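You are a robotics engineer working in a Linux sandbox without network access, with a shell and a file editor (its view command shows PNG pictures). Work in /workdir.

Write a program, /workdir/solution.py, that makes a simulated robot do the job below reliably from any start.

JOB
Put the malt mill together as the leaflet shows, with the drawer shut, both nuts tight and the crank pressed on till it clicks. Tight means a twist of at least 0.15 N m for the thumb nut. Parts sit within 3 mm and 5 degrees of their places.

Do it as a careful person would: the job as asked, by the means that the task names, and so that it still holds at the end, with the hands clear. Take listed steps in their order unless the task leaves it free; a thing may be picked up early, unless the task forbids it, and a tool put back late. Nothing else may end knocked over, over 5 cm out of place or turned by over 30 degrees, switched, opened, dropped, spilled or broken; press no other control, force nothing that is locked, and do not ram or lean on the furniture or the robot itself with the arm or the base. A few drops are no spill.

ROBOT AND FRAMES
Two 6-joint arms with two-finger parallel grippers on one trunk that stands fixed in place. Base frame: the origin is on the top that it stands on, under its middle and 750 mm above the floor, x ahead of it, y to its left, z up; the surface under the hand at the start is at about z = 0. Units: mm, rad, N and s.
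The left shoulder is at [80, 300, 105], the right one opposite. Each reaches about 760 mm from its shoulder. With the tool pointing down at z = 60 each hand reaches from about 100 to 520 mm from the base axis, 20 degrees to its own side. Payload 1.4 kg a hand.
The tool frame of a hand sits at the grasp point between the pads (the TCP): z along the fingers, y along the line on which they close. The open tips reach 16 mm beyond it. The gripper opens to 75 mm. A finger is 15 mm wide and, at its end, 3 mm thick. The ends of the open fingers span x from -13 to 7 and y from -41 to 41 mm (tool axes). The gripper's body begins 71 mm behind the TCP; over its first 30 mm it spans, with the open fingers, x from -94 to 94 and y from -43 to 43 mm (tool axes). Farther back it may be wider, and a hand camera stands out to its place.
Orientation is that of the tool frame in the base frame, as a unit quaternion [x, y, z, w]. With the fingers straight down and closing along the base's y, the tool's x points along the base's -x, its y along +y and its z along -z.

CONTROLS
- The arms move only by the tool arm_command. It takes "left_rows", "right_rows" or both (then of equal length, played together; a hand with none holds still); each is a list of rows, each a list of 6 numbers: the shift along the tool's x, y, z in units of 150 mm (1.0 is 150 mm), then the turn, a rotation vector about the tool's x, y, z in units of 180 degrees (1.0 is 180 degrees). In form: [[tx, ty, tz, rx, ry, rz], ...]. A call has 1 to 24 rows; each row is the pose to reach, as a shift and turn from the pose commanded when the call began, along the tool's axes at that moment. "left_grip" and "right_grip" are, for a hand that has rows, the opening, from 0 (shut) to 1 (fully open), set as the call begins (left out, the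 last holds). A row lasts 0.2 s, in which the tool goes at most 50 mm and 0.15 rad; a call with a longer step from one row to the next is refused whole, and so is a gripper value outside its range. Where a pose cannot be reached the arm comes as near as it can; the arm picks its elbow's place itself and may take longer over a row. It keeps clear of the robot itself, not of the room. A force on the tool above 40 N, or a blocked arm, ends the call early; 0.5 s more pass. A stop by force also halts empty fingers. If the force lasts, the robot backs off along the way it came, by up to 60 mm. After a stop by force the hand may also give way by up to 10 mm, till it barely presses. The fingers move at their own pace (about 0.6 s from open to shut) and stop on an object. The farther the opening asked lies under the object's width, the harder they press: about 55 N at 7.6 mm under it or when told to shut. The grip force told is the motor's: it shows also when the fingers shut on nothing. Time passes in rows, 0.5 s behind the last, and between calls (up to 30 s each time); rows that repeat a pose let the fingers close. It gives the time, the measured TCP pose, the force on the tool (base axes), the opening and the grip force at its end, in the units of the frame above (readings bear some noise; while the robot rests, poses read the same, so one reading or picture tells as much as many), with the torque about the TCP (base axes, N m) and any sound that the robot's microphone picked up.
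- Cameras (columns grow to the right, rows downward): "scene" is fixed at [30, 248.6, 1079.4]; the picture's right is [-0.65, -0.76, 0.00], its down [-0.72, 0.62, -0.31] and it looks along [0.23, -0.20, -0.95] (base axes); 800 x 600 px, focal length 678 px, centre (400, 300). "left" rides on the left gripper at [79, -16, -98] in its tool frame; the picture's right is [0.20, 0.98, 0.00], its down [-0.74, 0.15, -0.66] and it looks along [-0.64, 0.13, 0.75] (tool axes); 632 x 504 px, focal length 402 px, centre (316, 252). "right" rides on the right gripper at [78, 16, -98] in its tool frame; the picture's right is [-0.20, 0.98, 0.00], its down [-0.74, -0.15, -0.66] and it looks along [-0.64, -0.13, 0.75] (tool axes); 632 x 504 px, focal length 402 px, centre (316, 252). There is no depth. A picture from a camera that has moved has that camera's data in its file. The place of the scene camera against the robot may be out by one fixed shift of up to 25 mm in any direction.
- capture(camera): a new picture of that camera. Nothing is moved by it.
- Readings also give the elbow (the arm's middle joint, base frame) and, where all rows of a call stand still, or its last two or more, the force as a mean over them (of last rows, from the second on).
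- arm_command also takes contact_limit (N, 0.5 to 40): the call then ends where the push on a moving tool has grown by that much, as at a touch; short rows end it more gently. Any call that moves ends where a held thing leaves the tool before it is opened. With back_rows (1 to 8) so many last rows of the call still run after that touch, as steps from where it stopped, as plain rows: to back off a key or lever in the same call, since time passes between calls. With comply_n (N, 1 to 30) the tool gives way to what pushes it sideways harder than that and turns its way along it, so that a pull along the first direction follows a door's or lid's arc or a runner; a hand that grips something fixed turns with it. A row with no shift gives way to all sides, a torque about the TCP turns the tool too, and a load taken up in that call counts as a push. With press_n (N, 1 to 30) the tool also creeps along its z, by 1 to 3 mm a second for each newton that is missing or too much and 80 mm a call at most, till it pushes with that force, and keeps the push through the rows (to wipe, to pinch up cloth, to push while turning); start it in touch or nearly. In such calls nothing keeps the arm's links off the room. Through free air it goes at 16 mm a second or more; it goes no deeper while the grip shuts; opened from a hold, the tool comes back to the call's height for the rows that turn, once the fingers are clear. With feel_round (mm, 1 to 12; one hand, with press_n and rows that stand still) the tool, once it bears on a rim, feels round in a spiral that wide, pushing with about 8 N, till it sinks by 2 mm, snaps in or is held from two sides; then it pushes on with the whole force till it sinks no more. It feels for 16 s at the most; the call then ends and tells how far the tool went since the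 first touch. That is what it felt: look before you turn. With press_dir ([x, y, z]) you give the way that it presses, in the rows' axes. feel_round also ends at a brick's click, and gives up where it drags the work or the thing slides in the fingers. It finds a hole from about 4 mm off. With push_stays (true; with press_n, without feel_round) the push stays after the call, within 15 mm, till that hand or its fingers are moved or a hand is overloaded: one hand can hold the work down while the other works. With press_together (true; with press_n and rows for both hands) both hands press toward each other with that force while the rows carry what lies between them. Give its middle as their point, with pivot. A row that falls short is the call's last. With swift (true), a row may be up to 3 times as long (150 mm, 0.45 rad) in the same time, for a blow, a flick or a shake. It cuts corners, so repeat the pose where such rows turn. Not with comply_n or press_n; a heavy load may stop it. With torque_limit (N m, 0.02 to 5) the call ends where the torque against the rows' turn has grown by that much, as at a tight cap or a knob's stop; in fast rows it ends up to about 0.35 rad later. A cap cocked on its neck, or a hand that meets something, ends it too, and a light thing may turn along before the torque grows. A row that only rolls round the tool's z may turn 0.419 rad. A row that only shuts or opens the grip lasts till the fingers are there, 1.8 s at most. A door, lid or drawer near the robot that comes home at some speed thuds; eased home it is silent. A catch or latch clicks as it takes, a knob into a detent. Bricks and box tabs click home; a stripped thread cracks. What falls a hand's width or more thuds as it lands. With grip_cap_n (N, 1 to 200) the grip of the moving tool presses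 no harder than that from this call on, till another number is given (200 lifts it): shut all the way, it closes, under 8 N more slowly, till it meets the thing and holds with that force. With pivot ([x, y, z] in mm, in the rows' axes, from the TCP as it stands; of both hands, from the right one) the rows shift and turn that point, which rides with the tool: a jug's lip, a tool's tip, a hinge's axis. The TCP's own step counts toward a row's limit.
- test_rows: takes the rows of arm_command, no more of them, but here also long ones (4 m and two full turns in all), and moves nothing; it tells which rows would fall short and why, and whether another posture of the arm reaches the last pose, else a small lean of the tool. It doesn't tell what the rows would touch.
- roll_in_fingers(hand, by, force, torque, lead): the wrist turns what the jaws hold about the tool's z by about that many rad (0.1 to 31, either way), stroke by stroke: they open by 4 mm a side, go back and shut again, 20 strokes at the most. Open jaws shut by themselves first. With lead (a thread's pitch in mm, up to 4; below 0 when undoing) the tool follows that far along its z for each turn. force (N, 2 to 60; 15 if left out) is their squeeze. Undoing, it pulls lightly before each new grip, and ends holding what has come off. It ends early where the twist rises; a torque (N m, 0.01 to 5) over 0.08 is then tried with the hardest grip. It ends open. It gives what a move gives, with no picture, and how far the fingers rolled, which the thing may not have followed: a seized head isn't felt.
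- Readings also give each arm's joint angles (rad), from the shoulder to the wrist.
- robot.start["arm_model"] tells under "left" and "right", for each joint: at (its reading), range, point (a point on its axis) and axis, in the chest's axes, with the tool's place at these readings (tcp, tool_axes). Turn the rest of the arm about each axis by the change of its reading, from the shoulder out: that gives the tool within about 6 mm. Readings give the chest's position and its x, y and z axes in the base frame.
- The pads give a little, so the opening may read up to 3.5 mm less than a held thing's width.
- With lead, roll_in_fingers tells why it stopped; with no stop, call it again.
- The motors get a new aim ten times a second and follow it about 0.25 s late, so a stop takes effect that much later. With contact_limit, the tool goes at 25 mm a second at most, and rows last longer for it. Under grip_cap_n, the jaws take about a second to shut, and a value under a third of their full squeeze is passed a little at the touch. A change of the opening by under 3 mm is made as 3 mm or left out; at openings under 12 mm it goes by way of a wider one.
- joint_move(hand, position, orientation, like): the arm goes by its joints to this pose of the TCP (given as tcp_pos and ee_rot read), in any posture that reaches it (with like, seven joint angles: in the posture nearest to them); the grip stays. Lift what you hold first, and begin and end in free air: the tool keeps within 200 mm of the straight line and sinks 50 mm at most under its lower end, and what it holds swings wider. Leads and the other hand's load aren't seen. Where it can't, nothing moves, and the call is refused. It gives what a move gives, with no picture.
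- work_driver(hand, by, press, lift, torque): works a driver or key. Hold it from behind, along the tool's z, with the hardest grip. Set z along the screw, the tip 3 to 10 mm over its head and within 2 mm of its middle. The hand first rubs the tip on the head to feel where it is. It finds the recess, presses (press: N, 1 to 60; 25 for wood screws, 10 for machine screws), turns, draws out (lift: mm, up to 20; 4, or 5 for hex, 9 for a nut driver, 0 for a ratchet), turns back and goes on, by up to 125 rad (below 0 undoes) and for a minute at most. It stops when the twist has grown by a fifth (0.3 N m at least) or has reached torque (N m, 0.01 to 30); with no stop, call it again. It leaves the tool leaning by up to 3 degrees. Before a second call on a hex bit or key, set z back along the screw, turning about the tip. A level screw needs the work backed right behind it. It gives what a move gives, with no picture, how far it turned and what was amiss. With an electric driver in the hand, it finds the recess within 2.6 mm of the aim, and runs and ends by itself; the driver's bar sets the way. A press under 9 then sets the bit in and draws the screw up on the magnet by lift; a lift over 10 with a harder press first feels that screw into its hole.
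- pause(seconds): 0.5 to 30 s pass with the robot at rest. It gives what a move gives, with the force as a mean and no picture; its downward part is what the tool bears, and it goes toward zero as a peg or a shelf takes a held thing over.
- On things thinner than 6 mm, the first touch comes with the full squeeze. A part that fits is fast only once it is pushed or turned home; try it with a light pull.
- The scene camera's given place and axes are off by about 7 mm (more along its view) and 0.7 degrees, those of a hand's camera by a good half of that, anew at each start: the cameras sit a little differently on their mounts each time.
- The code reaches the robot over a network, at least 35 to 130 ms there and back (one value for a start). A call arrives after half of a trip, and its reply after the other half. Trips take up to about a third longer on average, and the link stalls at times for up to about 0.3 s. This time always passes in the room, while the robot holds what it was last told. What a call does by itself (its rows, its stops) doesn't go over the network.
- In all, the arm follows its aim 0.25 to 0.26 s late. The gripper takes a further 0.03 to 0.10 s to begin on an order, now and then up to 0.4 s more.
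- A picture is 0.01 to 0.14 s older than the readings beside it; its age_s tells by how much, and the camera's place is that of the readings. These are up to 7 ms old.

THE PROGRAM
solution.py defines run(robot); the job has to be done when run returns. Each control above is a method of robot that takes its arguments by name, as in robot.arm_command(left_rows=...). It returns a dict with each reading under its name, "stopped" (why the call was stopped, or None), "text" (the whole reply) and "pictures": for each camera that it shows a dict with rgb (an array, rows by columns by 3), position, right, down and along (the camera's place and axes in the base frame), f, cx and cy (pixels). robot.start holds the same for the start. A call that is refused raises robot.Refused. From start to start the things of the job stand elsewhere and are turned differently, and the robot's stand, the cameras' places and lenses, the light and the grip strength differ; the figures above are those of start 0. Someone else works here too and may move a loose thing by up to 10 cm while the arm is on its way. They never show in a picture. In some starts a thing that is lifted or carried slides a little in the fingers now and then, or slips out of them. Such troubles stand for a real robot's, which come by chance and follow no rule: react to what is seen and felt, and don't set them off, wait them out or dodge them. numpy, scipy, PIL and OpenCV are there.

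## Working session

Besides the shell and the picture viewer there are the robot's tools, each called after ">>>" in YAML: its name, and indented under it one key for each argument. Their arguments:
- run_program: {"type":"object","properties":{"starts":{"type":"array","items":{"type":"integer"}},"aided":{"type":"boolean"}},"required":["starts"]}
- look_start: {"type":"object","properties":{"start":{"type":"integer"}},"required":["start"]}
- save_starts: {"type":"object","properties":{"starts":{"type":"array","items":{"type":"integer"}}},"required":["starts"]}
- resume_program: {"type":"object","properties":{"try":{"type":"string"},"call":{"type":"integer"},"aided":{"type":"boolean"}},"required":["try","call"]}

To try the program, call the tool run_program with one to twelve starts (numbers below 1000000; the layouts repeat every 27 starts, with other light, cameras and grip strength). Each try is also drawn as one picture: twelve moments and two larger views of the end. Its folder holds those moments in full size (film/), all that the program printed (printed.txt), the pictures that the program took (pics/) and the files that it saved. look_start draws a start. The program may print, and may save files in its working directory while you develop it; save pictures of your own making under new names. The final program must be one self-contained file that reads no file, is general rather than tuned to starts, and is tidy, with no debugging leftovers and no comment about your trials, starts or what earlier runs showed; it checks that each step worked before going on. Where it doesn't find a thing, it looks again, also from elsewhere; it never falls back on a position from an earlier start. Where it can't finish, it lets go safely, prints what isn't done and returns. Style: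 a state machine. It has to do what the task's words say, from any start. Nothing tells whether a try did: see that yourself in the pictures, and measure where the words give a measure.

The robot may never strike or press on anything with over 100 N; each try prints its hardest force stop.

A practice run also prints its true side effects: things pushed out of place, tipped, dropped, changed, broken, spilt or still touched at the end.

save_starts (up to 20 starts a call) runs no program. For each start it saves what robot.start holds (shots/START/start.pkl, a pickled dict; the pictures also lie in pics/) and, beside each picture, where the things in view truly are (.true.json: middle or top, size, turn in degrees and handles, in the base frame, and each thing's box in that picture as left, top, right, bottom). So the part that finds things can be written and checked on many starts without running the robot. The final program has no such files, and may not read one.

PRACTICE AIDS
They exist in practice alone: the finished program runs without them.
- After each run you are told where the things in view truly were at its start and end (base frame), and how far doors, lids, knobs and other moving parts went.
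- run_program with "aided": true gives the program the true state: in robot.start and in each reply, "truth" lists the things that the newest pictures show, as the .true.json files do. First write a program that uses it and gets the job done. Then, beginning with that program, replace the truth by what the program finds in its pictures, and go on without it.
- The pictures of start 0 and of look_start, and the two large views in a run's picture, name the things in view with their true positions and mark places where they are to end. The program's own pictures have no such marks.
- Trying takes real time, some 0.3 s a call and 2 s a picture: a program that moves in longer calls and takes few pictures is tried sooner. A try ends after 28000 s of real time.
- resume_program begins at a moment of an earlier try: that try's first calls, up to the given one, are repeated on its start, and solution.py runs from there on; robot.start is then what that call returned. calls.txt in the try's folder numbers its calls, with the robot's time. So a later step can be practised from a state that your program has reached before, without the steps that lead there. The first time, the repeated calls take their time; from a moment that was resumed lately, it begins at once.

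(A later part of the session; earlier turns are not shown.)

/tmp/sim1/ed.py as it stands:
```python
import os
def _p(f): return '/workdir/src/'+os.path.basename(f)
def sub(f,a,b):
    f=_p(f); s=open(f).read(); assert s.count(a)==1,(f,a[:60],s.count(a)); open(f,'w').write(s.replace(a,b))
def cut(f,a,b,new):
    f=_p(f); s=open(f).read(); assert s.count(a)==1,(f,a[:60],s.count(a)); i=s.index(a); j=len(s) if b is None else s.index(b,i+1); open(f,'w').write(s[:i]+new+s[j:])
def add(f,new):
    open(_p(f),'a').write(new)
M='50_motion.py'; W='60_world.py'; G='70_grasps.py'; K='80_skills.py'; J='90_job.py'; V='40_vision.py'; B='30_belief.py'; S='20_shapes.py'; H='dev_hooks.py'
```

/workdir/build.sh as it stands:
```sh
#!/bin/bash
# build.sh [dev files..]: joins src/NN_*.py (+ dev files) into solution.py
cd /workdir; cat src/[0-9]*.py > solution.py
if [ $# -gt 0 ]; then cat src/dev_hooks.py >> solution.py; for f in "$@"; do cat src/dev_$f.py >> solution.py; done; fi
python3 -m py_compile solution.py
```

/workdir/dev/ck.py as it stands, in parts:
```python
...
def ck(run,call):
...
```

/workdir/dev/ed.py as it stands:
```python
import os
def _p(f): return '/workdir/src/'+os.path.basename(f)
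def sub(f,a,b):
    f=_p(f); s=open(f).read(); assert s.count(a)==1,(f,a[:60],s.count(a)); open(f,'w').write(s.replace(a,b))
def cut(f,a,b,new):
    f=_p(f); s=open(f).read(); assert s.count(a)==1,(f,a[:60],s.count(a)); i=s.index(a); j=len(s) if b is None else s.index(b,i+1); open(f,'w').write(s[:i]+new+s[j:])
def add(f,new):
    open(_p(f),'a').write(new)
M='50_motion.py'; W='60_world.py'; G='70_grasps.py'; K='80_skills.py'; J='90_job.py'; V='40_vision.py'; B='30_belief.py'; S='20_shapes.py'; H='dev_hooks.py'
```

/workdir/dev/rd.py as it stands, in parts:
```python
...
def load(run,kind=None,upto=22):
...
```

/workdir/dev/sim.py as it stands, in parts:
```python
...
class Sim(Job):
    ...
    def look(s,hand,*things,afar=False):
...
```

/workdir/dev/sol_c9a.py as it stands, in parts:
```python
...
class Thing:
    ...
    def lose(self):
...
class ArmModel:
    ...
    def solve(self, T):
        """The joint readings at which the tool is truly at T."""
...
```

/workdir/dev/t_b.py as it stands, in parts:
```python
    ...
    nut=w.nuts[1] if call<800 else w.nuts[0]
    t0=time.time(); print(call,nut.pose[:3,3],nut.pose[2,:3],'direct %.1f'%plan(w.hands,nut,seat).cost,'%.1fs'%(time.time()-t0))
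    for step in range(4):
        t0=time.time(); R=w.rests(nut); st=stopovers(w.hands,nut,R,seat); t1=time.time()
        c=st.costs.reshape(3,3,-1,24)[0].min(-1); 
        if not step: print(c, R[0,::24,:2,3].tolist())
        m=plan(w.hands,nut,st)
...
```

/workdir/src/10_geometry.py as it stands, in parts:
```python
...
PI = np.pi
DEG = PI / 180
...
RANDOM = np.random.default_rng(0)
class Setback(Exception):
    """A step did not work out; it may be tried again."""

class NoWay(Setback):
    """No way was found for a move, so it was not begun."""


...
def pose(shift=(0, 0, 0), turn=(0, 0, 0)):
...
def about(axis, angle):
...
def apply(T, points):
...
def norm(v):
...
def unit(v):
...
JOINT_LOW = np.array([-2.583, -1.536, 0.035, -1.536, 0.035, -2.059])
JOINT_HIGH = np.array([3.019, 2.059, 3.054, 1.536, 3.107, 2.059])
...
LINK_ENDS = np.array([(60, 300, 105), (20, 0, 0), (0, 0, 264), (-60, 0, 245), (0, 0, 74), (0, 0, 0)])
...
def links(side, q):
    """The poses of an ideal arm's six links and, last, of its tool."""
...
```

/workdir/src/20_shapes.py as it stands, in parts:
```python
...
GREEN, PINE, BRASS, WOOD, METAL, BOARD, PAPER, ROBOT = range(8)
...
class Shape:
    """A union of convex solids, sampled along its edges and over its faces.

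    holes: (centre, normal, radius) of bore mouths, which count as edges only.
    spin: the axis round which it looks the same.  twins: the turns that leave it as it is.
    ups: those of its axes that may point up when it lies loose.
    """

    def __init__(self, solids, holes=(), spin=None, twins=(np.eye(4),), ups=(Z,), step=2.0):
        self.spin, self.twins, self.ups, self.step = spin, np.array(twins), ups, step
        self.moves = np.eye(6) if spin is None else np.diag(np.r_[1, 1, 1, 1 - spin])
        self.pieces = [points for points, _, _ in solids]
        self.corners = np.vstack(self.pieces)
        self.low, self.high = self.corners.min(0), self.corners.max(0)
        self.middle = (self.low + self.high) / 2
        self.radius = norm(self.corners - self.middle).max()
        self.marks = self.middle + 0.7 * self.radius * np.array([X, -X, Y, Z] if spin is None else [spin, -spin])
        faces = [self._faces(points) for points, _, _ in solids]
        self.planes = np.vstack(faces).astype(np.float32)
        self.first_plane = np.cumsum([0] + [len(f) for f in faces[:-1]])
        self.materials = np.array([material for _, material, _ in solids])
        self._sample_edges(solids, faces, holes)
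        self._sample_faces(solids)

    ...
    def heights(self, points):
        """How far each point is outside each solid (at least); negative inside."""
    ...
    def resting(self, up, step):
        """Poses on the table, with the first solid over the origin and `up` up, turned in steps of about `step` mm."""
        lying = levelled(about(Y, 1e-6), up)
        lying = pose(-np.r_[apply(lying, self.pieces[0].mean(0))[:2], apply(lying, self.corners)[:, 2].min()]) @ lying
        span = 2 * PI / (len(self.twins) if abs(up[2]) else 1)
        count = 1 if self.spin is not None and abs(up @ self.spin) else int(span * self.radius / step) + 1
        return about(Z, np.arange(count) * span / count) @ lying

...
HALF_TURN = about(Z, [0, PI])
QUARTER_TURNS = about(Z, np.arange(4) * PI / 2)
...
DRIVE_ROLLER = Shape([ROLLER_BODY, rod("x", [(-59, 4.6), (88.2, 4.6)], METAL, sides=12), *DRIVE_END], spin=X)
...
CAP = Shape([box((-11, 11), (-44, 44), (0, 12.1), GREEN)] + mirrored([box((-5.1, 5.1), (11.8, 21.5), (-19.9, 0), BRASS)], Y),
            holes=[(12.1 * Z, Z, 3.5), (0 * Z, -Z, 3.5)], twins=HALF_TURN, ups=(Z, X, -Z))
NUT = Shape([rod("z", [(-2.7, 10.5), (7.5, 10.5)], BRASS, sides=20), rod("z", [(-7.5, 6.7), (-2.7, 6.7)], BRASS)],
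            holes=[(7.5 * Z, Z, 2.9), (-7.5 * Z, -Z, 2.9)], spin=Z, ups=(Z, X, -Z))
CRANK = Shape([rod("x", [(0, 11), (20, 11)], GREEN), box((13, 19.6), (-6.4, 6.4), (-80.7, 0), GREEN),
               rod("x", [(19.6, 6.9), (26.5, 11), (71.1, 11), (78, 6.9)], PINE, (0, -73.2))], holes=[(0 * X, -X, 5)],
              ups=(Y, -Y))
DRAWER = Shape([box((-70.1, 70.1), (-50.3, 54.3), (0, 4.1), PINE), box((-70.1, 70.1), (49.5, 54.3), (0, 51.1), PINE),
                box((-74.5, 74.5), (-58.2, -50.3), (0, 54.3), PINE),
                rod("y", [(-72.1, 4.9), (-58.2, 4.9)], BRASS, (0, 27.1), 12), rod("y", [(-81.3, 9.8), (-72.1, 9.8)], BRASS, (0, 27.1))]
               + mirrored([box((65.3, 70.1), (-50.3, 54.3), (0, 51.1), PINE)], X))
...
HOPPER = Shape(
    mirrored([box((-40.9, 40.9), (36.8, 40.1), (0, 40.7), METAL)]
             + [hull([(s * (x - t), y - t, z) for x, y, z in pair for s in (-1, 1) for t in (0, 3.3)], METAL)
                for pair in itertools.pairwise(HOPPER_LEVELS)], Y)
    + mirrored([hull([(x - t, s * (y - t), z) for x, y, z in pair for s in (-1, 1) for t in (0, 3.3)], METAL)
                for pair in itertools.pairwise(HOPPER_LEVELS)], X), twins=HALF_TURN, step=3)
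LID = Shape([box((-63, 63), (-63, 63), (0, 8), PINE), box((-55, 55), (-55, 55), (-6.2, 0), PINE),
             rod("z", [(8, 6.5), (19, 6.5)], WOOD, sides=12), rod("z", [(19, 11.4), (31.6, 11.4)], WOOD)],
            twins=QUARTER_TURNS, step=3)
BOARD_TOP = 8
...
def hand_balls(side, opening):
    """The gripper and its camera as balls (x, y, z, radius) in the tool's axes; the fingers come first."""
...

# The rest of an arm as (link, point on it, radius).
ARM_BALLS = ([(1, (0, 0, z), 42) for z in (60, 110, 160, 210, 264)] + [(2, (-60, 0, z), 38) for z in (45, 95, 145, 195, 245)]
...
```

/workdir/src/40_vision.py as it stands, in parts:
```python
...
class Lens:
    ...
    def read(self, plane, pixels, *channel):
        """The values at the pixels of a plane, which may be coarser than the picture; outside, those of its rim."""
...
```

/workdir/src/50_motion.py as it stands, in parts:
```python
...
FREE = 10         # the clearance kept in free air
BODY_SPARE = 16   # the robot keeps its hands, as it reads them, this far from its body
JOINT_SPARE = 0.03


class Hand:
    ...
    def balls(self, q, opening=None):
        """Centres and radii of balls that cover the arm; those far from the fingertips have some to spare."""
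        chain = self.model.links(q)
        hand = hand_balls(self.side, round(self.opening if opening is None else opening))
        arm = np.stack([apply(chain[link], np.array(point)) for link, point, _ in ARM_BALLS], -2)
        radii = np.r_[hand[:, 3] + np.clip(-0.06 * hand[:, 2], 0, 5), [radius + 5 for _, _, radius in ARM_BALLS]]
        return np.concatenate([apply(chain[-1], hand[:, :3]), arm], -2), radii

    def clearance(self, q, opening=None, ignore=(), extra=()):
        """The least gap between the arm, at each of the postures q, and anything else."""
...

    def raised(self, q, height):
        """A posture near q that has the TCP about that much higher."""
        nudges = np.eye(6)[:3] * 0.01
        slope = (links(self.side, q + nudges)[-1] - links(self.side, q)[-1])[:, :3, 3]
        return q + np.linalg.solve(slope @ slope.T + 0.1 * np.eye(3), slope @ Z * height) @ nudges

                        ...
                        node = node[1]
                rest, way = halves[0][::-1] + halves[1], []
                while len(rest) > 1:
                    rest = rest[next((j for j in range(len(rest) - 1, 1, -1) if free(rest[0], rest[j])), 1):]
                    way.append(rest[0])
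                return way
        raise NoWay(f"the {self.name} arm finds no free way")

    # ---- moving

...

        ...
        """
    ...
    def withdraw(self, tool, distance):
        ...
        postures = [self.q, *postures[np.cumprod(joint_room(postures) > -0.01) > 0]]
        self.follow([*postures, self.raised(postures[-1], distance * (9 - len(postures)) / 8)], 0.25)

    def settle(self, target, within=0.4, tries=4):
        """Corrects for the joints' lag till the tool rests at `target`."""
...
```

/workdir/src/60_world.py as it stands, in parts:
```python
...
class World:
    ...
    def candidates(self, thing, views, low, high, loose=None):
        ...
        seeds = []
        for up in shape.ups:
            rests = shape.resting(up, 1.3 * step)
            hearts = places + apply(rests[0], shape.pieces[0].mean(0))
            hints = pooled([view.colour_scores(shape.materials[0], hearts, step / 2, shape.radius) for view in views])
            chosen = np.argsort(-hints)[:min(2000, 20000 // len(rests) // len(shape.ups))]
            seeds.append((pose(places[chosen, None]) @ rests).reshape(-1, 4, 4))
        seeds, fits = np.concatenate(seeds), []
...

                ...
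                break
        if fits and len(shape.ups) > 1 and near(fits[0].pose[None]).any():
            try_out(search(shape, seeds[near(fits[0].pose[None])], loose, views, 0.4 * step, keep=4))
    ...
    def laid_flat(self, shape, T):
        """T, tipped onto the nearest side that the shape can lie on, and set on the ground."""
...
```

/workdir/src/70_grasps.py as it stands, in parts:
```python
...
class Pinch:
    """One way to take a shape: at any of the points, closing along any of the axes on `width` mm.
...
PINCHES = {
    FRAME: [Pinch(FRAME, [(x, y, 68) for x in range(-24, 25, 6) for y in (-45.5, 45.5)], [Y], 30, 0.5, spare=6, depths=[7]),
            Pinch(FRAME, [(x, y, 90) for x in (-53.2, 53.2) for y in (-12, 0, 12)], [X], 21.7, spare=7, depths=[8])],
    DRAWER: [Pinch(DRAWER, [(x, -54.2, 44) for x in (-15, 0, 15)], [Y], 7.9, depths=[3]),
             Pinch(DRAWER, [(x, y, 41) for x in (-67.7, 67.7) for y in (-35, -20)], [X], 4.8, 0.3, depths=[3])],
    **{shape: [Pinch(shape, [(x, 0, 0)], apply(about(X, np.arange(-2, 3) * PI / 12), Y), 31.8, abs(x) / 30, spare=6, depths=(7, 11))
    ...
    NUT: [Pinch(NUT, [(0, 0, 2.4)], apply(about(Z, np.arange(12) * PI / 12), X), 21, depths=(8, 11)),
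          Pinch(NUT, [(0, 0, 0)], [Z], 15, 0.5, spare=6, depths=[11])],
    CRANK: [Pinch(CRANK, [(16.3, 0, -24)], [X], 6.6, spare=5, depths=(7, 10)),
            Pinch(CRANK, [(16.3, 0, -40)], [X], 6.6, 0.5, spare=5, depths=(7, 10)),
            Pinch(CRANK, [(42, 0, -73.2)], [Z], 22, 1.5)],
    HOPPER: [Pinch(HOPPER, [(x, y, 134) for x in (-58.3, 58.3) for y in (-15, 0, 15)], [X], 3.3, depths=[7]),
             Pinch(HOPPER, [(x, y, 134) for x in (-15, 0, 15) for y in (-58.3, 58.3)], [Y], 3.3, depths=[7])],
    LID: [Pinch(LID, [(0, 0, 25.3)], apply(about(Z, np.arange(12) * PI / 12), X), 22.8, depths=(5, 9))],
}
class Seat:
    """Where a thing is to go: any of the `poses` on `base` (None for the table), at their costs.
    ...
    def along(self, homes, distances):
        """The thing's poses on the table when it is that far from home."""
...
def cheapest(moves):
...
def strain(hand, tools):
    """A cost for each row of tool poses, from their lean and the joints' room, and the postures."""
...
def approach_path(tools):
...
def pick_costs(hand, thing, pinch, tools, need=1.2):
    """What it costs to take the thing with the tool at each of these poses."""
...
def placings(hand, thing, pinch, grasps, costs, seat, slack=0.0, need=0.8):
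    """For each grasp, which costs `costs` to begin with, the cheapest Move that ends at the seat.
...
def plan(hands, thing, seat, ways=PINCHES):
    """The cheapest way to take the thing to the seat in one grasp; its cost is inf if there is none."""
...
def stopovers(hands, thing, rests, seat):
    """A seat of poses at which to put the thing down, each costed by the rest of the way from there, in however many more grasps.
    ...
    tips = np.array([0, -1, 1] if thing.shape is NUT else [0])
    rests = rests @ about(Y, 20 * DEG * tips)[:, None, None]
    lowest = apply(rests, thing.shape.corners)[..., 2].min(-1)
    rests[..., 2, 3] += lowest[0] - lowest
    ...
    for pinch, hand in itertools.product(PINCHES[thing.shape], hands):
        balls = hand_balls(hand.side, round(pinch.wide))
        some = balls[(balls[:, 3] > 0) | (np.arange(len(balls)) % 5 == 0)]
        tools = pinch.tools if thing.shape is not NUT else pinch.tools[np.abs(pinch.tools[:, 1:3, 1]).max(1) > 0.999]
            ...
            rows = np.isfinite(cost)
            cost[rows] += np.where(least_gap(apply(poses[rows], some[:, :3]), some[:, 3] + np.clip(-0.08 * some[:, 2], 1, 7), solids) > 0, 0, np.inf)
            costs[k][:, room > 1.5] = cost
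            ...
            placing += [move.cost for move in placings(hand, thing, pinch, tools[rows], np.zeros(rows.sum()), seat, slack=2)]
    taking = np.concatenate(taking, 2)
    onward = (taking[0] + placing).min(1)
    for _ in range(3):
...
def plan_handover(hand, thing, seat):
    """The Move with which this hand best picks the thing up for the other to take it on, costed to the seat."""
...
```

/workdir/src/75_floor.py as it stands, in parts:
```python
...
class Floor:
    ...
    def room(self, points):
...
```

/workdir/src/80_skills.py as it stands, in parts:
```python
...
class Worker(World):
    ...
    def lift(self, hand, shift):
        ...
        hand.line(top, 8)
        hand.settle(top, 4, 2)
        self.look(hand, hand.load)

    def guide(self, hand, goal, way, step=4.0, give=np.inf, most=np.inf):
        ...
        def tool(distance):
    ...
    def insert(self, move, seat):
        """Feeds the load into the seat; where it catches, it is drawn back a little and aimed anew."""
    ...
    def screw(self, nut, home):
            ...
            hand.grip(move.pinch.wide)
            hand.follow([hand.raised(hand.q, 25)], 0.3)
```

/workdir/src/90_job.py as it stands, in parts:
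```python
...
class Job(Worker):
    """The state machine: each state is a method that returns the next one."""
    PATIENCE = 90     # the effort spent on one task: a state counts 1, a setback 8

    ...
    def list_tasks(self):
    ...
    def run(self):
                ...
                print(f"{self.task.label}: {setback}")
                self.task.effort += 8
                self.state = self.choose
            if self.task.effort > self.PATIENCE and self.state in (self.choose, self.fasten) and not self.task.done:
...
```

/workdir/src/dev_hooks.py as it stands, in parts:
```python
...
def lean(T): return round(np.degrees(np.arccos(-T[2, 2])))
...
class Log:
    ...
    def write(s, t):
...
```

```bash
cd /workdir/dev; export OMP_NUM_THREADS=1 OPENBLAS_NUM_THREADS=1; cat > t_u.py <<'E'
from cs import *
from scipy.spatial import ConvexHull
from scipy.optimize import minimize
dens={GREEN:7,PINE:.5,BRASS:8.5,WOOD:.7,METAL:7.8}
for name,sh,dd in (('cap',CAP,{}),('cap u',CAP,{GREEN:8.5}),('nut',NUT,{}),('crank',CRANK,{}),('crank u',CRANK,{PINE:7}),('drawer',DRAWER,{}),('drawer u',DRAWER,{BRASS:.5}),('hopper',HOPPER,{}),('lid',LID,{}),('drive',DRIVE_ROLLER,{})):
    P=RANDOM.uniform(sh.low,sh.high,(150000,3)); H=sh.heights(P); ins=H.min(1)<0
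    m=np.array([{**dens,**dd}[k] for k in sh.materials])[H.argmin(1)][ins]; c=(P[ins]*m[:,None]).sum(0)/m.sum()
    C=sh.corners[ConvexHull(sh.corners).vertices]-c
    U=unit(RANDOM.normal(size=(600,3)))
    for s in np.r_[np.full(150,.03),np.full(100,.008),np.full(60,.002)]:
        p=C[(U@C.T).argmin(1)]; g=-p-(-p*U).sum(1,keepdims=True)*U; U=unit(U-s*unit(g))
    if sh.spin is not None: U=np.c_[U@sh.spin,np.sqrt(1-(U@sh.spin)**2),0*U[:,0]]
    out=[]
    while len(U):
        near=norm(U-U[0])<.12; out.append((near.mean()*len(U)/600,U[near].mean(0))); U=U[~near]
    print(name,c,[(round(p,2),np.round(u,2).tolist()) for p,u in sorted(out,key=lambda o:-o[0]) if p>.01])
E
timeout 550 python3 t_u.py; grep -n "def levelled" -A8 ../src/10_geometry.py; grep -l "slipped out" ../runs/*/log.txt ../runs/*/printed.txt | head -30; grep -h "slipped out" ../runs/0[45]*/log.txt | sort | uniq -c
```

```text
cap [-0.   0.   3.4] [(np.float64(0.24), [-0.0, -0.0, -1.0]), (np.float64(0.16), [-0.97, -0.0, 0.25]), (np.float64(0.15), [0.97, 0.0, 0.26]), (np.float64(0.13), [1.0, 0.0, -0.0]), (np.float64(0.11), [-1.0, -0.0, 0.0]), (np.float64(0.11), [0.0, 0.0, 1.0]), (np.float64(0.02), [0.0, -1.0, 0.0]), (np.float64(0.01), [-0.78, -0.0, -0.62])]
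cap u [ 0.  -0.1  3.8] [(np.float64(0.23), [0.0, -0.0, -1.0]), (np.float64(0.16), [-0.98, 0.0, 0.19]), (np.float64(0.14), [0.98, -0.0, 0.19]), (np.float64(0.13), [1.0, -0.0, -0.0]), (np.float64(0.13), [-1.0, 0.0, -0.0]), (np.float64(0.09), [-0.0, -0.0, 1.0]), (np.float64(0.02), [0.0, -1.0, 0.0]), (np.float64(0.02), [0.0, 1.0, 0.0]), (np.float64(0.01), [-0.59, 0.0, -0.81])]
nut [-0.   0.   1.2] [(np.float64(0.45), [0.0, 1.0, 0.0]), (np.float64(0.23), [0.62, 0.78, 0.0]), (np.float64(0.2), [-1.0, 0.0, 0.0]), (np.float64(0.12), [1.0, 0.0, 0.0])]
crank [ 16.3   0.  -25.5] [(np.float64(0.35), [0.0, -1.0, 0.0]), (np.float64(0.35), [0.0, 1.0, 0.0]), (np.float64(0.17), [0.98, -0.0, 0.18]), (np.float64(0.02), [-0.8, 0.0, -0.6])]
crank u [ 34.3  -0.  -51.8] [(np.float64(0.41), [-0.0, 1.0, -0.0]), (np.float64(0.38), [0.0, -1.0, 0.0]), (np.float64(0.07), [0.98, 0.0, 0.18]), (np.float64(0.04), [-0.8, -0.0, -0.6]), (np.float64(0.01), [-0.0, -0.0, 1.0])]
drawer [ -0.1 -24.4  21.7] [(np.float64(0.44), [0.0, 0.0, 1.0]), (np.float64(0.36), [0.0, -0.03, -1.0]), (np.float64(0.07), [1.0, -0.04, 0.0]), (np.float64(0.06), [-0.0, -1.0, 0.0]), (np.float64(0.05), [-1.0, -0.04, 0.0])]
drawer u [  0.2 -10.   19.9] [(np.float64(0.44), [0.0, 0.0, 1.0]), (np.float64(0.33), [-0.0, -0.03, -1.0]), (np.float64(0.08), [0.0, -1.0, -0.0]), (np.float64(0.07), [1.0, -0.04, -0.0]), (np.float64(0.07), [-1.0, -0.04, -0.0])]
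hopper [-0.3  0.1 85.5] [(np.float64(0.21), [-0.0, -0.99, 0.16]), (np.float64(0.19), [-0.99, 0.0, 0.15]), (np.float64(0.19), [0.0, 0.99, 0.16]), (np.float64(0.18), [0.99, 0.0, 0.15]), (np.float64(0.18), [0.0, -0.0, -1.0]), (np.float64(0.05), [-0.0, -0.0, 1.0])]
lid [0.3 0.1 2.3] [(np.float64(0.48), [-0.0, -0.0, 1.0]), (np.float64(0.12), [0.0, 0.0, -1.0]), (np.float64(0.1), [0.41, 0.0, -0.91]), (np.float64(0.09), [-0.41, -0.0, -0.91]), (np.float64(0.08), [0.0, 0.41, -0.91]), (np.float64(0.07), [-0.0, -0.41, -0.91]), (np.float64(0.02), [0.0, 1.0, 0.0]), (np.float64(0.02), [1.0, 0.0, 0.0]), (np.float64(0.02), [0.0, -1.0, 0.0]), (np.float64(0.01), [-1.0, -0.0, 0.0])]
drive [ 4.  0. -0.] [(np.float64(1.0), [-0.0, 1.0, 0.0])]
107:def levelled(T, axis=Z):
108-    """T, tipped the shortest way till its own `axis` points up."""
109-    up = T[:3, :3] @ axis
110-    tip = unit(np.cross(up, Z)) * np.arccos(np.clip(up[2], -1, 1))
111-    return pose(T[:3, 3], tip) @ pose(-T[:3, 3]) @ T
112-
113-
114-def spread(shift, turn):
115-    """A covariance of pose from standard deviations, each one number or one for every axis."""
../runs/049_start46/log.txt
../runs/053_start11/log.txt
../runs/053_start9/log.txt
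../runs/044_start13/printed.txt
../runs/044_start2/printed.txt
../runs/049_start46/printed.txt
../runs/051_start28/printed.txt
../runs/053_start11/printed.txt
../runs/053_start9/printed.txt
      4 a bearing cap: the cap 1 slipped out of the fingers
      1 a bearing cap: the cap 2 slipped out of the fingers
      1 a thumb nut: the nut 1 slipped out of the fingers
      2 a thumb nut: the nut 2 slipped out of the fingers
      2 the drawer: the drawer slipped out of the fingers
```

```bash
cd /workdir; for r in 049_start46 053_start11; do echo $r; grep -n -B3 "slipped out" runs/$r/log.txt | grep -v "  see " | cut -c1-200; done; for r in 044_start13 044_start2 051_start28; do echo $r;  grep -n -B3 "slipped out" runs/$r/printed.txt | cut -c1-200; done
```

```text
049_start46
21-  ! 65 stopped in row 6 (left hand): the held thing left the tool; the commanded pose is now the measured one {}
22:the drawer: the drawer slipped out of the fingers
--
83-== CK fetch a bearing cap call 251 t 423 real 522
84-   fetch cap 1 1.9 right [ 0. -7. 18.] lean 22 3.0
85-  ! 262 stopped in row 9 (right hand): the held thing left the tool; the commanded pose is now the measured one {'heard': 'thud'}
86:a bearing cap: the cap 1 slipped out of the fingers
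--
95-   regrasp inf stopover 5.1 passing inf [ 170.  -460.    19.9] [0. 0. 1.]
96-  ! 296 stopped in row 8 (right hand): the held thing left the tool; the commanded pose is now the measured one {}
97:a bearing cap: the cap 1 slipped out of the fingers
--
126-== CK fetch a bearing cap call 358 t 648 real 744
127-   fetch cap 1 2.1 right [ 0.  -8.6 18.6] lean 16 3.0
128-  ! 368 stopped in row 2 (right hand): the held thing left the tool; the commanded pose is now the measured one {}
129:a bearing cap: the cap 1 slipped out of the fingers
--
143-   regrasp inf stopover 53.6 passing 6.1 [ 275.7 -425.7   11. ] [ 1.  0. -0.]
144-  ! 392 stopped in row 12 (right hand): the held thing left the tool; the commanded pose is now the measured one {}
145:a bearing cap: the cap 2 slipped out of the fingers
--
152-   regrasp inf stopover 53.8 passing 5.4 [ 280.  -460.    12.1] [-0.  0. -1.]
153-  ! 414 stopped in row 22 (right hand): the held thing left the tool; the commanded pose is now the measured one {}
154:a bearing cap: the cap 1 slipped out of the fingers
053_start11
23-== CK fetch the drawer call 77 t 170 real 299
24-   fetch drawer 1.9 left [ 15.8 -54.2  46.9] lean 15 55.0
25-  ! 90 stopped in row 24 (left hand): the held thing left the tool; the commanded pose is now the measured one {'heard': 'thud'}
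26:the drawer: the drawer slipped out of the fingers
044_start13
29-   fetch drawer 1.6 left [-16.8 -54.2  46.4] lean 38 55.0
30-    see 192 l hopper board q 0.31 a 66 slack 2.4 [-0.2 -0.  -0.3 -0.1  0.1  0. ] 
31-  ! 199 stopped in row 15 (left hand): the held thing left the tool; the commanded pose is now the measured one {'heard': 'thud'}
32:the drawer: the drawer slipped out of the fingers
--
161-== CK fetch a thumb nut call 787 t 1283 real 1267
162-   fetch nut 1 7.3 right [ 0.  -0.  13.4] lean 2 stopover
163-  ! 797 stopped in row 6 (right hand): the held thing left the tool; the commanded pose is now the measured one {}
164:a thumb nut: the nut 1 slipped out of the fingers
044_start2
160-   fetch crank 2.6 right [ 16.3   9.2 -20.2] lean 24 3.0
161-    see 846 r crank q 0.50 a 166 slack 11.7 [-1.3  0.4  0.9 -2.1  0.3  3.4] 
162-  ! 856 stopped in row 15 (right hand): the held thing left the tool; the commanded pose is now the measured one {}
163:the crank: the crank slipped out of the fingers
051_start28
51-    self.world.hear(reply)
52-    ~~~~~~~~~~~~~~~^^^^^^^
53-  File "solution.py", line 1210, in hear
54:    raise Setback(f"the {thing.name} slipped out of the fingers")
55:<run_path>.Setback: the nut 2 slipped out of the fingers
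```

```bash
cd /workdir/dev; export OMP_NUM_THREADS=1 OPENBLAS_NUM_THREADS=1; cat ../src/75_floor.py | sed -n 30,75p; head -20 ../src/10_geometry.py; cat > e105.py <<'E'
from ed import *
cut(M,'    def raised(self, q, height):','    # ---- moving','''    def shifted(self, q, shift):
        """A posture near q that has the TCP about that far off."""
        nudges = np.eye(6)[:3] * 0.01
        slope = (links(self.side, q + nudges)[-1] - links(self.side, q)[-1])[:, :3, 3]
        return q + np.linalg.solve(slope @ slope.T + 0.1 * np.eye(3), slope @ shift) @ nudges

    def route(self, goal):
        """Postures that lead to `goal` through free air."""
        ends = np.array([self.q, goal])
        end_room = np.minimum(self.room(ends) - 2.5, FREE)

        def clear(q):
            return self.room(q) >= np.minimum(FREE, (end_room + 40 * norm(q[:, None] - ends)).min(1))

        def free(a, b):
            steps = np.linspace(a, b, int(np.abs(b - a) @ JOINT_STEPS) + 2)
            return all(clear(steps[k::3]).all() for k in range(min(3, len(steps))))

        if free(*ends):
            return [goal]
        rest, way = self.low_way(goal, clear, free) or self.any_way(goal, free), []
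        while len(rest) > 1:
            rest = rest[next((j for j in range(len(rest) - 1, 1, -1) if free(rest[0], rest[j])), 1):]
            way.append(rest[0])
        return way

    def low_way(self, goal, clear, free):
        """The best way, short and with the load kept low, through a lattice of postures above and beside the straight way."""
        cells = np.array(list(itertools.product(range(8), range(9), (0, -1, 1, -2, 2))))
        straight = np.linspace(self.q, goal, 8)
        outs = unit((links(self.side, straight)[-1][:, :3, 3] - LINK_ENDS[0] * (1, self.side, 1)) * (1, 1, 0))
        axes = np.array([[self.shifted(q, 25 * Z) - q, self.shifted(q, 45 * out) - q] for q, out in zip(straight, outs)])
        q = straight[cells[:, 0]] + (cells[:, 1:, None] * axes[cells[:, 0]]).sum(1)
        inner = cells[:, 1:].any(1)
        q[inner] = np.clip(q[inner], JOINT_LOW + JOINT_SPARE, JOINT_HIGH - JOINT_SPARE)
        tolls = 1 + (apply(self.model.tool(q) @ self.load.local, self.load.shape.corners)[..., 2].min(1) / 100 if self.load else 0 * q[:, 0])
        nodes = clear(q)
        joined = (np.abs(cells[:, None] - cells).max(2) == 1) & nodes & nodes[:, None]
        costs = np.where(joined, (norm((q[:, None] - q) * JOINT_STEPS) + 0.01) * np.outer(tolls, tolls), 0)
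        passable = functools.cache(lambda a, b: free(q[a], q[b]))
        for _ in range(40):
            before = dijkstra(costs, indices=0, return_predecessors=True)[1]
            path = [len(cells) * 7 // 8]
            while before[path[0]] >= 0:
                path.insert(0, before[path[0]])
            blocked = [edge for edge in itertools.pairwise(path) if not passable(*edge)]
            if not blocked:
                return list(q[path]) * (path[0] == 0)
            costs[tuple(np.transpose(blocked))] = 0

    def any_way(self, goal, free):
        """A way found by growing two random trees towards each other."""
        start = self.q
        trees = [[(start, None)], [(goal, None)]]
        for k in range(500):
            tree, other = trees[k % 2], trees[1 - k % 2]
            if k % 8 < 2:
                near = tree[-1]
                aim = self.shifted(near[0], 30 * Z)
            else:
                aim = start + (goal - start) * RANDOM.uniform() + (0, -0.25, -0.1, -0.1, 0, 0) + RANDOM.normal(size=6) * (0.15 + k / 500)
                near = min(tree, key=lambda node: norm(node[0] - aim))
                aim = near[0] + (aim - near[0]) * min(1, RANDOM.uniform(0.1, 0.8) / norm(aim - near[0]))
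            aim = np.clip(aim, JOINT_LOW + JOINT_SPARE, JOINT_HIGH - JOINT_SPARE)
            if not free(near[0], aim):
                continue
            tree.append((aim, near))
            meet = min(other, key=lambda node: norm(node[0] - aim))
            if free(aim, meet[0]):
                halves = [[], []]
                for half, node in zip(halves, (tree[-1], meet) if k % 2 == 0 else (meet, tree[-1])):
                    while node:
                        half.append(node[0])
                        node = node[1]
                return halves[0][::-1] + halves[1]
        raise NoWay(f"the {self.name} arm finds no free way")

''')
sub(M,'JOINT_SPARE = 0.03\n','JOINT_SPARE = 0.03\nJOINT_STEPS = np.array([45, 45, 35, 25, 20, 12])      # a way is checked so many times for each rad of a joint\n')
sub(M,'self.raised(postures[-1], distance * (9 - len(postures)) / 8)','self.shifted(postures[-1], distance * (9 - len(postures)) / 8 * Z)')
sub(K,'hand.raised(hand.q, 25)','hand.shifted(hand.q, 25 * Z)')
# nut: cone pose, low pinch
sub(S,'spin=Z, ups=(Z, X, -Z))','spin=Z, ups=(Z, X, -Z, (4.8, 0, 3.8)))')
sub(S,'self.spin, self.twins, self.ups, self.step = spin, np.array(twins), ups, step','self.spin, self.twins, self.ups, self.step = spin, np.array(twins), unit(np.array(ups, float)), step')
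sub(S,'''        span = 2 * PI / (len(self.twins) if abs(up[2]) else 1)
        count = 1 if self.spin is not None and abs(up @ self.spin) else''','''        span = 2 * PI / (len(self.twins) if abs(up[2]) == 1 else 1)
        count = 1 if self.spin is not None and abs(up @ self.spin) == 1 else''')
sub(G,'''          Pinch(NUT, [(0, 0, 0)], [Z], 15, 0.5, spare=6, depths=[11])],''','''          Pinch(NUT, [(0, 0, -0.5)], apply(about(Z, np.arange(12) * PI / 12), X), 21, 1.0, depths=[12.5]),
          Pinch(NUT, [(0, 0, 0)], [Z], 15, 0.5, spare=6, depths=[11])],''')
sub(G,'''    rests = rests @ about(Y, 20 * DEG * tips)[:, None, None]
''','''    square = np.abs(rests[:, :, 2, :3]).max(-1) > 0.99
    rests = rests @ about(Y, 21 * DEG * tips[:, None, None] * square)
''')
sub(G,'''    taking = np.concatenate(taking, 2)
''','''    taking = np.concatenate(taking, 2) + 0.7 * ~square.reshape(-1, 1)
''')
E
python3 e105.py; cd ..; ./build.sh 0; cd dev; python3 - <<'E'
import re
s=open('t_b.py').read()
s=s.replace("c=st.costs.reshape(3,3,-1,24)","c=st.costs.reshape(3,4,-1,24)").replace("    t0=time.time(); print(call","    if call==830: nut.local=w.laid_flat(NUT,nut.pose@about(X,PI))\n    t0=time.time(); print(call").replace(", R[0,::24,:2,3].tolist()","")
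open('t_b.py','w').write(s)
E
timeout 550 python3 t_b.py
```

```text
    """The `stands` to which the frame can be slid from `start`, with the room round each and the cost of the way there."""
    STEP, TURNS = 10, 36
    ARM = 100         # the lever at which the frame's foot rubs on the table

    def __init__(self, solids, start):
        xs, ys = (np.arange((low - at) // self.STEP - 1, (high - at) // self.STEP + 3) * self.STEP
                  for at, low, high in zip(start[:2, 3], np.minimum((130, -250), start[:2, 3]), np.maximum((440, 250), start[:2, 3])))
        x, y, turn = np.meshgrid(xs, ys, np.arange(self.TURNS) * 2 * PI / self.TURNS, indexing="ij")
        self.start, self.changes = start, np.stack([x, y, turn], -1).reshape(-1, 3)
        self.stands = self.moved(self.changes)
        self.floor = Floor(solids)
        self.room = np.minimum(self.floor.room_round(self.stands, (-85, 85), (-62, 60)),
                               Floor(solids, over_boards=True).room_round(self.stands, (-10, 10), (-85, -65)))
        self.first = norm(self.changes).argmin()
        nodes = np.arange(x.size).reshape(x.shape)
        toll = np.where(self.room >= min(6, self.room[self.first]), 1 + (15 / np.maximum(self.room, 2)) ** 2, np.inf)
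        toll[nodes[0]] = toll[nodes[:, 0]] = np.inf
        steps = np.array([step for step in itertools.product((-1, 0, 1), repeat=3) if step > (0, 0, 0)])
        a, b = np.tile(nodes.ravel(), len(steps)), np.concatenate([np.roll(nodes, step, (0, 1, 2)).ravel() for step in steps])
        weights = np.repeat(norm(steps * (self.STEP, self.STEP, self.ARM * 2 * PI / self.TURNS)), x.size) * (toll[a] + toll[b]) / 2
        self.graph = coo_matrix((weights, (a, b)), (x.size, x.size)).tocsr()
        self.costs, self.before = dijkstra(self.graph, False, self.first, True)

    def moved(self, changes):
        here = self.start[:3, 3]
        return pose(here + changes * (1, 1, 0), changes * (0, 0, 1)) @ pose(-here) @ self.start

    def costs_from(self, index):
        return dijkstra(self.graph, False, index)

    def nearest(self, stand):
        far, turn = gap(self.stands, stand)
        return np.argmin(np.where(np.isfinite(self.costs), np.hypot(far, self.ARM * turn), np.inf))

    def path(self, index):
        """The frame's poses on the way to a stand, about 5 mm apart."""
        nodes = [index]
        while nodes[-1] != self.first:
            nodes.append(self.before[nodes[-1]])
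        changes = self.changes[nodes[::-1]]
        changes[:, 2] = np.unwrap(changes[:, 2])
        for _ in range(4):
            changes[1:-1] = (changes[:-2] + 2 * changes[1:-1] + changes[2:]) / 4
        gone = np.r_[0, np.cumsum(norm(np.diff(changes, axis=0) * (1, 1, self.ARM)))]
        marks = np.linspace(0, gone[-1], int(gone[-1] / 5) + 2)
        return self.moved(np.stack([np.interp(marks, gone, column) for column in changes.T], -1))
"""Put the malt mill together as its leaflet shows.

The hand cameras find the parts by matching solid models to their pictures.  One Kalman filter
holds the poses of all things together with the errors of the arms and cameras, so every picture
also calibrates the robot.  A state machine (at the end of the file) takes the leaflet's steps in
their order and checks each one before it goes on.  Units: mm, rad, N.
"""
import collections
import contextlib
import functools
import itertools

import cv2
import numpy as np
from scipy.sparse import coo_matrix
from scipy.sparse.csgraph import dijkstra
from scipy.spatial import ConvexHull, cKDTree
from scipy.spatial.transform import Rotation

PI = np.pi
463 [ 203.6 -243.6    9.6] [1. 0. 0.] direct inf 2.7s
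[[ 4.8  5.3  4.7  4.8  5.1  4.7  4.7]
 [ 9.4  9.4  9.4  9.5  9.4  9.4  9.4]
 [16.2 16.2 16.2 16.2 16.2 16.2 16.2]
 [ 5.4  5.5  5.2  5.3  5.5  5.2  5.2]]
  stop 6.7 ('right', 14, 23, array([ 369.5, -351.8,   17.9]), array([0.8, 0. , 0.6])) 6.6s 2.9s
  then direct 1.6
501 [ 369.1 -352.3   16.6] [ 1.  -0.1  0. ] direct inf 0.7s
[[ 4.8  5.3  4.7  4.7  5.1  4.7  4.8]
 [ 9.4  9.4  9.4  9.4  9.4  9.4  9.5]
 [16.2 16.2 16.2 16.2 16.2 16.2 16.2]
 [ 5.4  5.5  5.2  5.2  5.5  5.2  5.3]]
  stop 7.3 ('right', 6, 38, array([ 369.1, -351.6,   17.9]), array([0.8, 0. , 0.6])) 6.7s 3.9s
  then direct 1.6
527 [ 371.7 -352.7   18.9] [ 1.  0. -0.] direct inf 0.9s
[[ 4.8  5.3  4.7  4.7  5.1  4.7  4.7]
 [ 9.4  9.4  9.4  9.4  9.4  9.4  9.4]
 [16.2 16.2 16.2 16.2 16.2 16.2 16.2]
 [ 5.4  5.5  5.2  5.2  5.5  5.2  5.3]]
  stop 6.5 ('right', 16, 23, array([ 369.5, -351.8,   17.9]), array([0.8, 0. , 0.6])) 6.8s 4.0s
  then direct 1.6
830 [ 333.7 -285.    15.5] [-0. -0. -1.] direct inf 0.8s
[[ 4.8  6.2  4.7  4.7  5.1  4.8  4.8]
 [ 9.5  9.4  9.4  9.4  9.5  9.5  9.5]
 [16.3 16.3 16.3 16.3 16.3 16.4 16.3]
 [ 5.3  6.   5.2  5.2  5.8  5.3  5.2]]
  stop 14.4 ('right', 15, 55, array([288.3, 108.3,  20.4]), array([ 0.9,  0. , -0.4])) 5.7s 6.5s
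  then direct inf
  stop 8.3 ('left', 22, 16, array([191.9,  70. ,   9.9]), array([0.8, 0. , 0.6])) 5.2s 4.2s
  then direct 1.8
```

```bash
cd /workdir/dev; export OMP_NUM_THREADS=1 OPENBLAS_NUM_THREADS=1; grep -n "class Setback" -A8 ../src/10_geometry.py; cat > e106.py <<'E'
from ed import *
sub(S,'ups=(Y, -Y))','ups=(Y, -Y, (0.98, 0, 0.18)))')
sub(S,"X), twins=HALF_TURN, step=3)","X),\n    twins=HALF_TURN, ups=(Z, (0.99, 0, 0.153), (0, 0.99, 0.16), -Z), step=3)")
sub(S,"twins=QUARTER_TURNS, step=3)","twins=QUARTER_TURNS, ups=(Z, (0.41, 0, -0.91)), step=3)")
sub(S,"ups: those of its axes that may point up when it lies loose.","ups: the directions in it that may point up when it lies loose, the usual one first.")
sub(G,'''for y in (-58.3, 58.3)], [Y], 3.3, depths=[7])],''','''for y in (-58.3, 58.3)], [Y], 3.3, depths=[7]),
             Pinch(HOPPER, [(0, y, 10) for y in (-38.4, 38.4)], [Y], 3.3, 2.0, depths=[7])],''')
sub(G,'''22.8, depths=(5, 9))],''','''22.8, depths=(5, 9)),
          Pinch(LID, apply(QUARTER_TURNS, np.array([50, 0, 0.9])), [Z], 14.2, 2.0, spare=6, depths=[8])],''')
sub(G,'''+ 0.7 * ~square.reshape(-1, 1)''','''+ 0.7 * (rests[0, :, :, 2, 2] < 0.99).reshape(-1, 1)''')
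sub(W,'''        for up in shape.ups:
            rests''','''        ups = shape.ups if self.explored else shape.ups[:1]
        for up in ups:
            rests''')
sub(W,'20000 // len(rests) // len(shape.ups))]','20000 // len(rests) // len(ups))]')
sub(W,'if fits and len(shape.ups) > 1 and','if fits and len(ups) > 1 and')
sub(W,'''raise Setback(f"the {thing.name} slipped out''','''raise Slip(f"the {thing.name} slipped out''')
sub('10_geometry.py','class NoWay(','''class Slip(Setback):
    """What was held has left the fingers."""


class NoWay(''')
sub(J,'self.task.effort += 8\n','self.task.effort += 0 if isinstance(setback, Slip) else 8\n')
sub(J,'# the effort spent on one task: a state counts 1, a setback 8','# the effort spent on one task: a state counts 1, a setback other than a slip 8')
sub(K,'''        hand.settle(top, 4, 2)
        self.look(hand, hand.load)''','''        hand.settle(top, 4, 2)
        if not self.look(hand, hand.load):
            self.look(hand, hand.load, afar=True)''')
E
python3 e106.py; cd ..; ./build.sh 0; cd dev; cat > t_g.py <<'E'
from sim import *
S.FRAME_FRICTION=0; S.TRACE=None
from cs import ck
for run,call,name,ups in (('049_start34',692,'hopper',(1,2,3)),('049_start34',743,'lid',(1,)),('049_start34',637,'crank',(2,))):
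  for u in ups:
    for spot in ((330,230),(200,170),(400,60)):
      w=ck(run,call); w.mirages=[]; w.unknown=[]; seat=w.list_tasks()[w.tasks.index(w.task)].seat; t=getattr(w,name)
      yaw=RANDOM.uniform(0,6.28); T=t.shape.resting(t.shape.ups[u],np.inf)[0]; T=pose(-apply(T,t.shape.middle)*(1,1,0))@T
      t.local=w.laid_flat(t.shape,pose((*spot,0),(0,0,yaw))@T)
      if name=='hopper': w.lid.lose()
      out=''; t0=time.time()
      for step in range(3):
        d=plan(w.hands,t,seat); out+=' direct %.1f'%d.cost
        if d.cost<6: out+=' (%d %d)'%(S.lean(t.pose@d.grasp),S.lean(seat.along(d.home,0)@d.grasp)); break
        m=plan(w.hands,t,stopovers(w.hands,t,w.rests(t),seat)); h=cheapest([plan_handover(hand,t,seat) for hand in w.hands])
        out+=' stop %.1f pass %.1f'%(m.cost,h.cost)
        if h.cost<m.cost or d.cost<m.cost or m.cost>50: break
        t.local=w.laid_flat(t.shape,m.home); out+=' -> %s'%m.home[2,:3]
      print(name,u,spot,'%.0f'%(yaw/DEG),out,'%.0fs'%(time.time()-t0),flush=True)
E
/usr/bin/time -v timeout 570 python3 t_g.py 2>&1 | grep -v "^\s" ; 
```

```text
26:class Setback(Exception):
27-    """A step did not work out; it may be tried again."""
28-
29-
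30-class NoWay(Setback):
31-    """No way was found for a move, so it was not begun."""
32-
33-
34-# ------------------------------------------------------------------------------------- geometry
bash: line 381: /usr/bin/time: No such file or directory
```

```bash
cd /workdir/dev; export OMP_NUM_THREADS=1 OPENBLAS_NUM_THREADS=1; echo "import resource; print(resource.getrusage(0).ru_maxrss/1e3,'MB')" >> t_g.py; timeout 570 python3 t_g.py 2>&1 | tail -30
```

```text
hopper 1 (330, 230) 284  direct 1.7 (29 53) 1s
hopper 1 (200, 170) 342  direct 1.7 (29 53) 0s
hopper 1 (400, 60) 218  direct 2.9 (6 75) 0s
hopper 2 (330, 230) 103  direct inf stop 7.1 pass 5.1 1s
hopper 2 (200, 170) 277  direct inf stop inf pass inf 1s
hopper 2 (400, 60) 7  direct 2.3 (28 53) 0s
hopper 3 (330, 230) 237  direct inf stop 25.6 pass 7.9 1s
hopper 3 (200, 170) 31  direct inf stop 22.3 pass 7.6 1s
hopper 3 (400, 60) 281  direct inf stop 9.6 pass 7.0 2s
lid 1 (330, 230) 44  direct inf stop 16.5 pass 7.9 13s
lid 1 (200, 170) 313  direct inf stop inf pass inf 5s
lid 1 (400, 60) 147  direct inf stop inf pass inf 5s
crank 2 (330, 230) 146  direct inf stop 13.9 pass inf -> [1.  0.  0.2] direct inf stop 13.3 pass inf -> [1.  0.  0.2] direct inf stop 13.3 pass inf -> [1.  0.  0.2] 11s
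crank 2 (200, 170) 286  direct inf stop 13.4 pass inf -> [1.  0.  0.2] direct inf stop 13.3 pass inf -> [1.  0.  0.2] direct inf stop 13.3 pass inf -> [1.  0.  0.2] 13s
crank 2 (400, 60) 237  direct inf stop inf pass inf 1s
725.516 MB
```

```bash
cd /workdir/dev; export OMP_NUM_THREADS=1 OPENBLAS_NUM_THREADS=1; cat > t_g2.py <<'E'
from sim import *
S.TRACE=None
from cs import ck
w=ck('049_start34',637); w.mirages=[]; w.unknown=[]; seat=w.list_tasks()[w.tasks.index(w.task)].seat; t=w.crank
T=t.shape.resting(t.shape.ups[2],np.inf)[0]; T=pose(-apply(T,t.shape.middle)*(1,1,0))@T
t.local=w.laid_flat(t.shape,pose((330,230,0),(0,0,146*DEG))@T)
st=stopovers(w.hands,t,w.rests(t),seat); print(st.costs.reshape(3,-1,24).min(-1))
m=plan(w.hands,t,st); t.local=m.home; print(m.home[:3,3],m.hand.name)
c=st.costs.reshape(3,-1)
for p in PINCHES[CRANK]:
  for h in w.hands:
    pc=pick_costs(h,t,p,t.pose@p.tools); g=np.isfinite(pc)
    print(p.points,h.name,g.sum(),'leans',sorted(S.lean(T) for T in t.pose@p.tools[g])[-4:])
    if g.any():
        side=Seat(None,st.poses[:2*c.shape[1]],25*Z,costs=st.costs[:2*c.shape[1]])
        tools=side.poses[:,None]@p.tools[g]; s,q=strain(h,approach_path(tools)); print('  kin',np.isfinite(s).sum(), end=' ')
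        if np.isfinite(s).any():
            cl=h.clearance(q[np.isfinite(s)][:,0],p.loose,[t,h.other]); print('clear',np.sort(cl)[-5:],end=' ')
        print(min(m.cost for m in placings(h,t,p,p.tools[g],pc[g],side)))
E
timeout 570 python3 t_g2.py 2>&1 | tail -30
```

```text
[[12.4 12.4  6.7]
 [11.9  8.4  6.8]
 [17.5 11.1 10.6]]
[200.9 148.4  10. ] left
[(16.3, 0, -24)] left 0 leans []
[(16.3, 0, -24)] right 0 leans []
[(16.3, 0, -40)] left 0 leans []
[(16.3, 0, -40)] right 0 leans []
[(42, 0, -73.2)] left 11 leans [32, 32, 39, 39]
  kin 103 clear [-7.8 -7.3 -7.3 -2.8  0.2] inf
[(42, 0, -73.2)] right 1 leans [46]
  kin 4 clear [-46.  -38.8 -28.8 -23.4] inf
```

```bash
cd /workdir/dev; export OMP_NUM_THREADS=1 OPENBLAS_NUM_THREADS=1; cat > e107.py <<'E'
from ed import *
sub(M,'''        """Centres and radii of balls that cover the arm; those far from the fingertips have some to spare."""''','''        """Centres and radii of balls that cover the arm."""''')
sub(M,'''        hand = hand_balls(self.side, round(self.opening if opening is None else opening))''','''        hand = roomy_balls(self.side, self.opening if opening is None else opening)''')
sub(M,'''np.r_[hand[:, 3] + np.clip(-0.06 * hand[:, 2], 0, 5), [radius''','''np.r_[hand[:, 3], [radius''')
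sub(S,'''# The rest of an arm as''','''def roomy_balls(side, opening):
    """The same, but those far from the fingertips have some to spare."""
    balls = hand_balls(side, round(opening))
    return balls + np.outer(np.clip(-0.06 * balls[:, 2], 0, 5), (0, 0, 0, 1))


# The rest of an arm as''')
sub(G,'''        balls = hand_balls(hand.side, round(pinch.wide))
        some = balls[(balls[:, 3] > 0) | (np.arange(len(balls)) % 5 == 0)]''','''        balls = roomy_balls(hand.side, pinch.wide)
        some = balls[(balls[:, 3] > 8) | (np.arange(len(balls)) % 5 == 0)]''')
sub(G,'''some[:, 3] + np.clip(-0.08 * some[:, 2], 1, 7), solids) > 0, 0, np.inf)''','''some[:, 3], solids) > 1.5, 0, np.inf)''')
sub(G,'''          Pinch(CRANK, [(42, 0, -73.2)], [Z], 22, 1.5)],''','''          Pinch(CRANK, [(42, 0, -73.2)], [Z], 22, 1.5),
            Pinch(CRANK, [(10, 0, 0)], [Y], 22, 3.0, depths=[11])],''')
E
python3 e107.py; cd ..; ./build.sh 0; cd dev; sed -i "s/for run,call,name,ups in .*/for run,call,name,ups in (('049_start34',637,'crank',(2,)),):/" t_g.py; timeout 200 python3 t_g.py 2>&1 | tail -30; timeout 360 python3 t_b.py | grep -v "^ \[\|^\[\["
```

```text
crank 2 (330, 230) 284  direct inf stop 13.9 pass 11.1 3s
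crank 2 (200, 170) 79  direct 6.1 stop 13.6 pass 10.7 5s
crank 2 (400, 60) 35  direct inf stop inf pass inf 1s
203.052 MB
463 [ 203.6 -243.6    9.6] [1. 0. 0.] direct inf 2.6s
  stop 6.7 ('right', 14, 23, array([ 369.5, -351.8,   17.9]), array([0.8, 0. , 0.6])) 5.7s 2.8s
  then direct 1.6
501 [ 369.1 -352.3   16.6] [ 1.  -0.1  0. ] direct inf 0.6s
  stop 7.3 ('right', 6, 38, array([ 369.1, -351.6,   17.9]), array([0.8, 0. , 0.6])) 6.1s 3.5s
  then direct 1.6
527 [ 371.7 -352.7   18.9] [ 1.  0. -0.] direct inf 0.7s
  stop 6.5 ('right', 16, 23, array([ 369.5, -351.8,   17.9]), array([0.8, 0. , 0.6])) 5.7s 4.0s
  then direct 1.6
830 [ 333.7 -285.    15.5] [-0. -0. -1.] direct inf 0.8s
  stop 15.5 ('right', 15, 55, array([288.3, 108.3,  20.4]), array([ 0.9,  0. , -0.4])) 5.9s 6.9s
  then direct inf
  stop 8.3 ('left', 22, 16, array([191.9,  70. ,   9.9]), array([0.8, 0. , 0.6])) 5.1s 4.6s
  then direct 1.8
```

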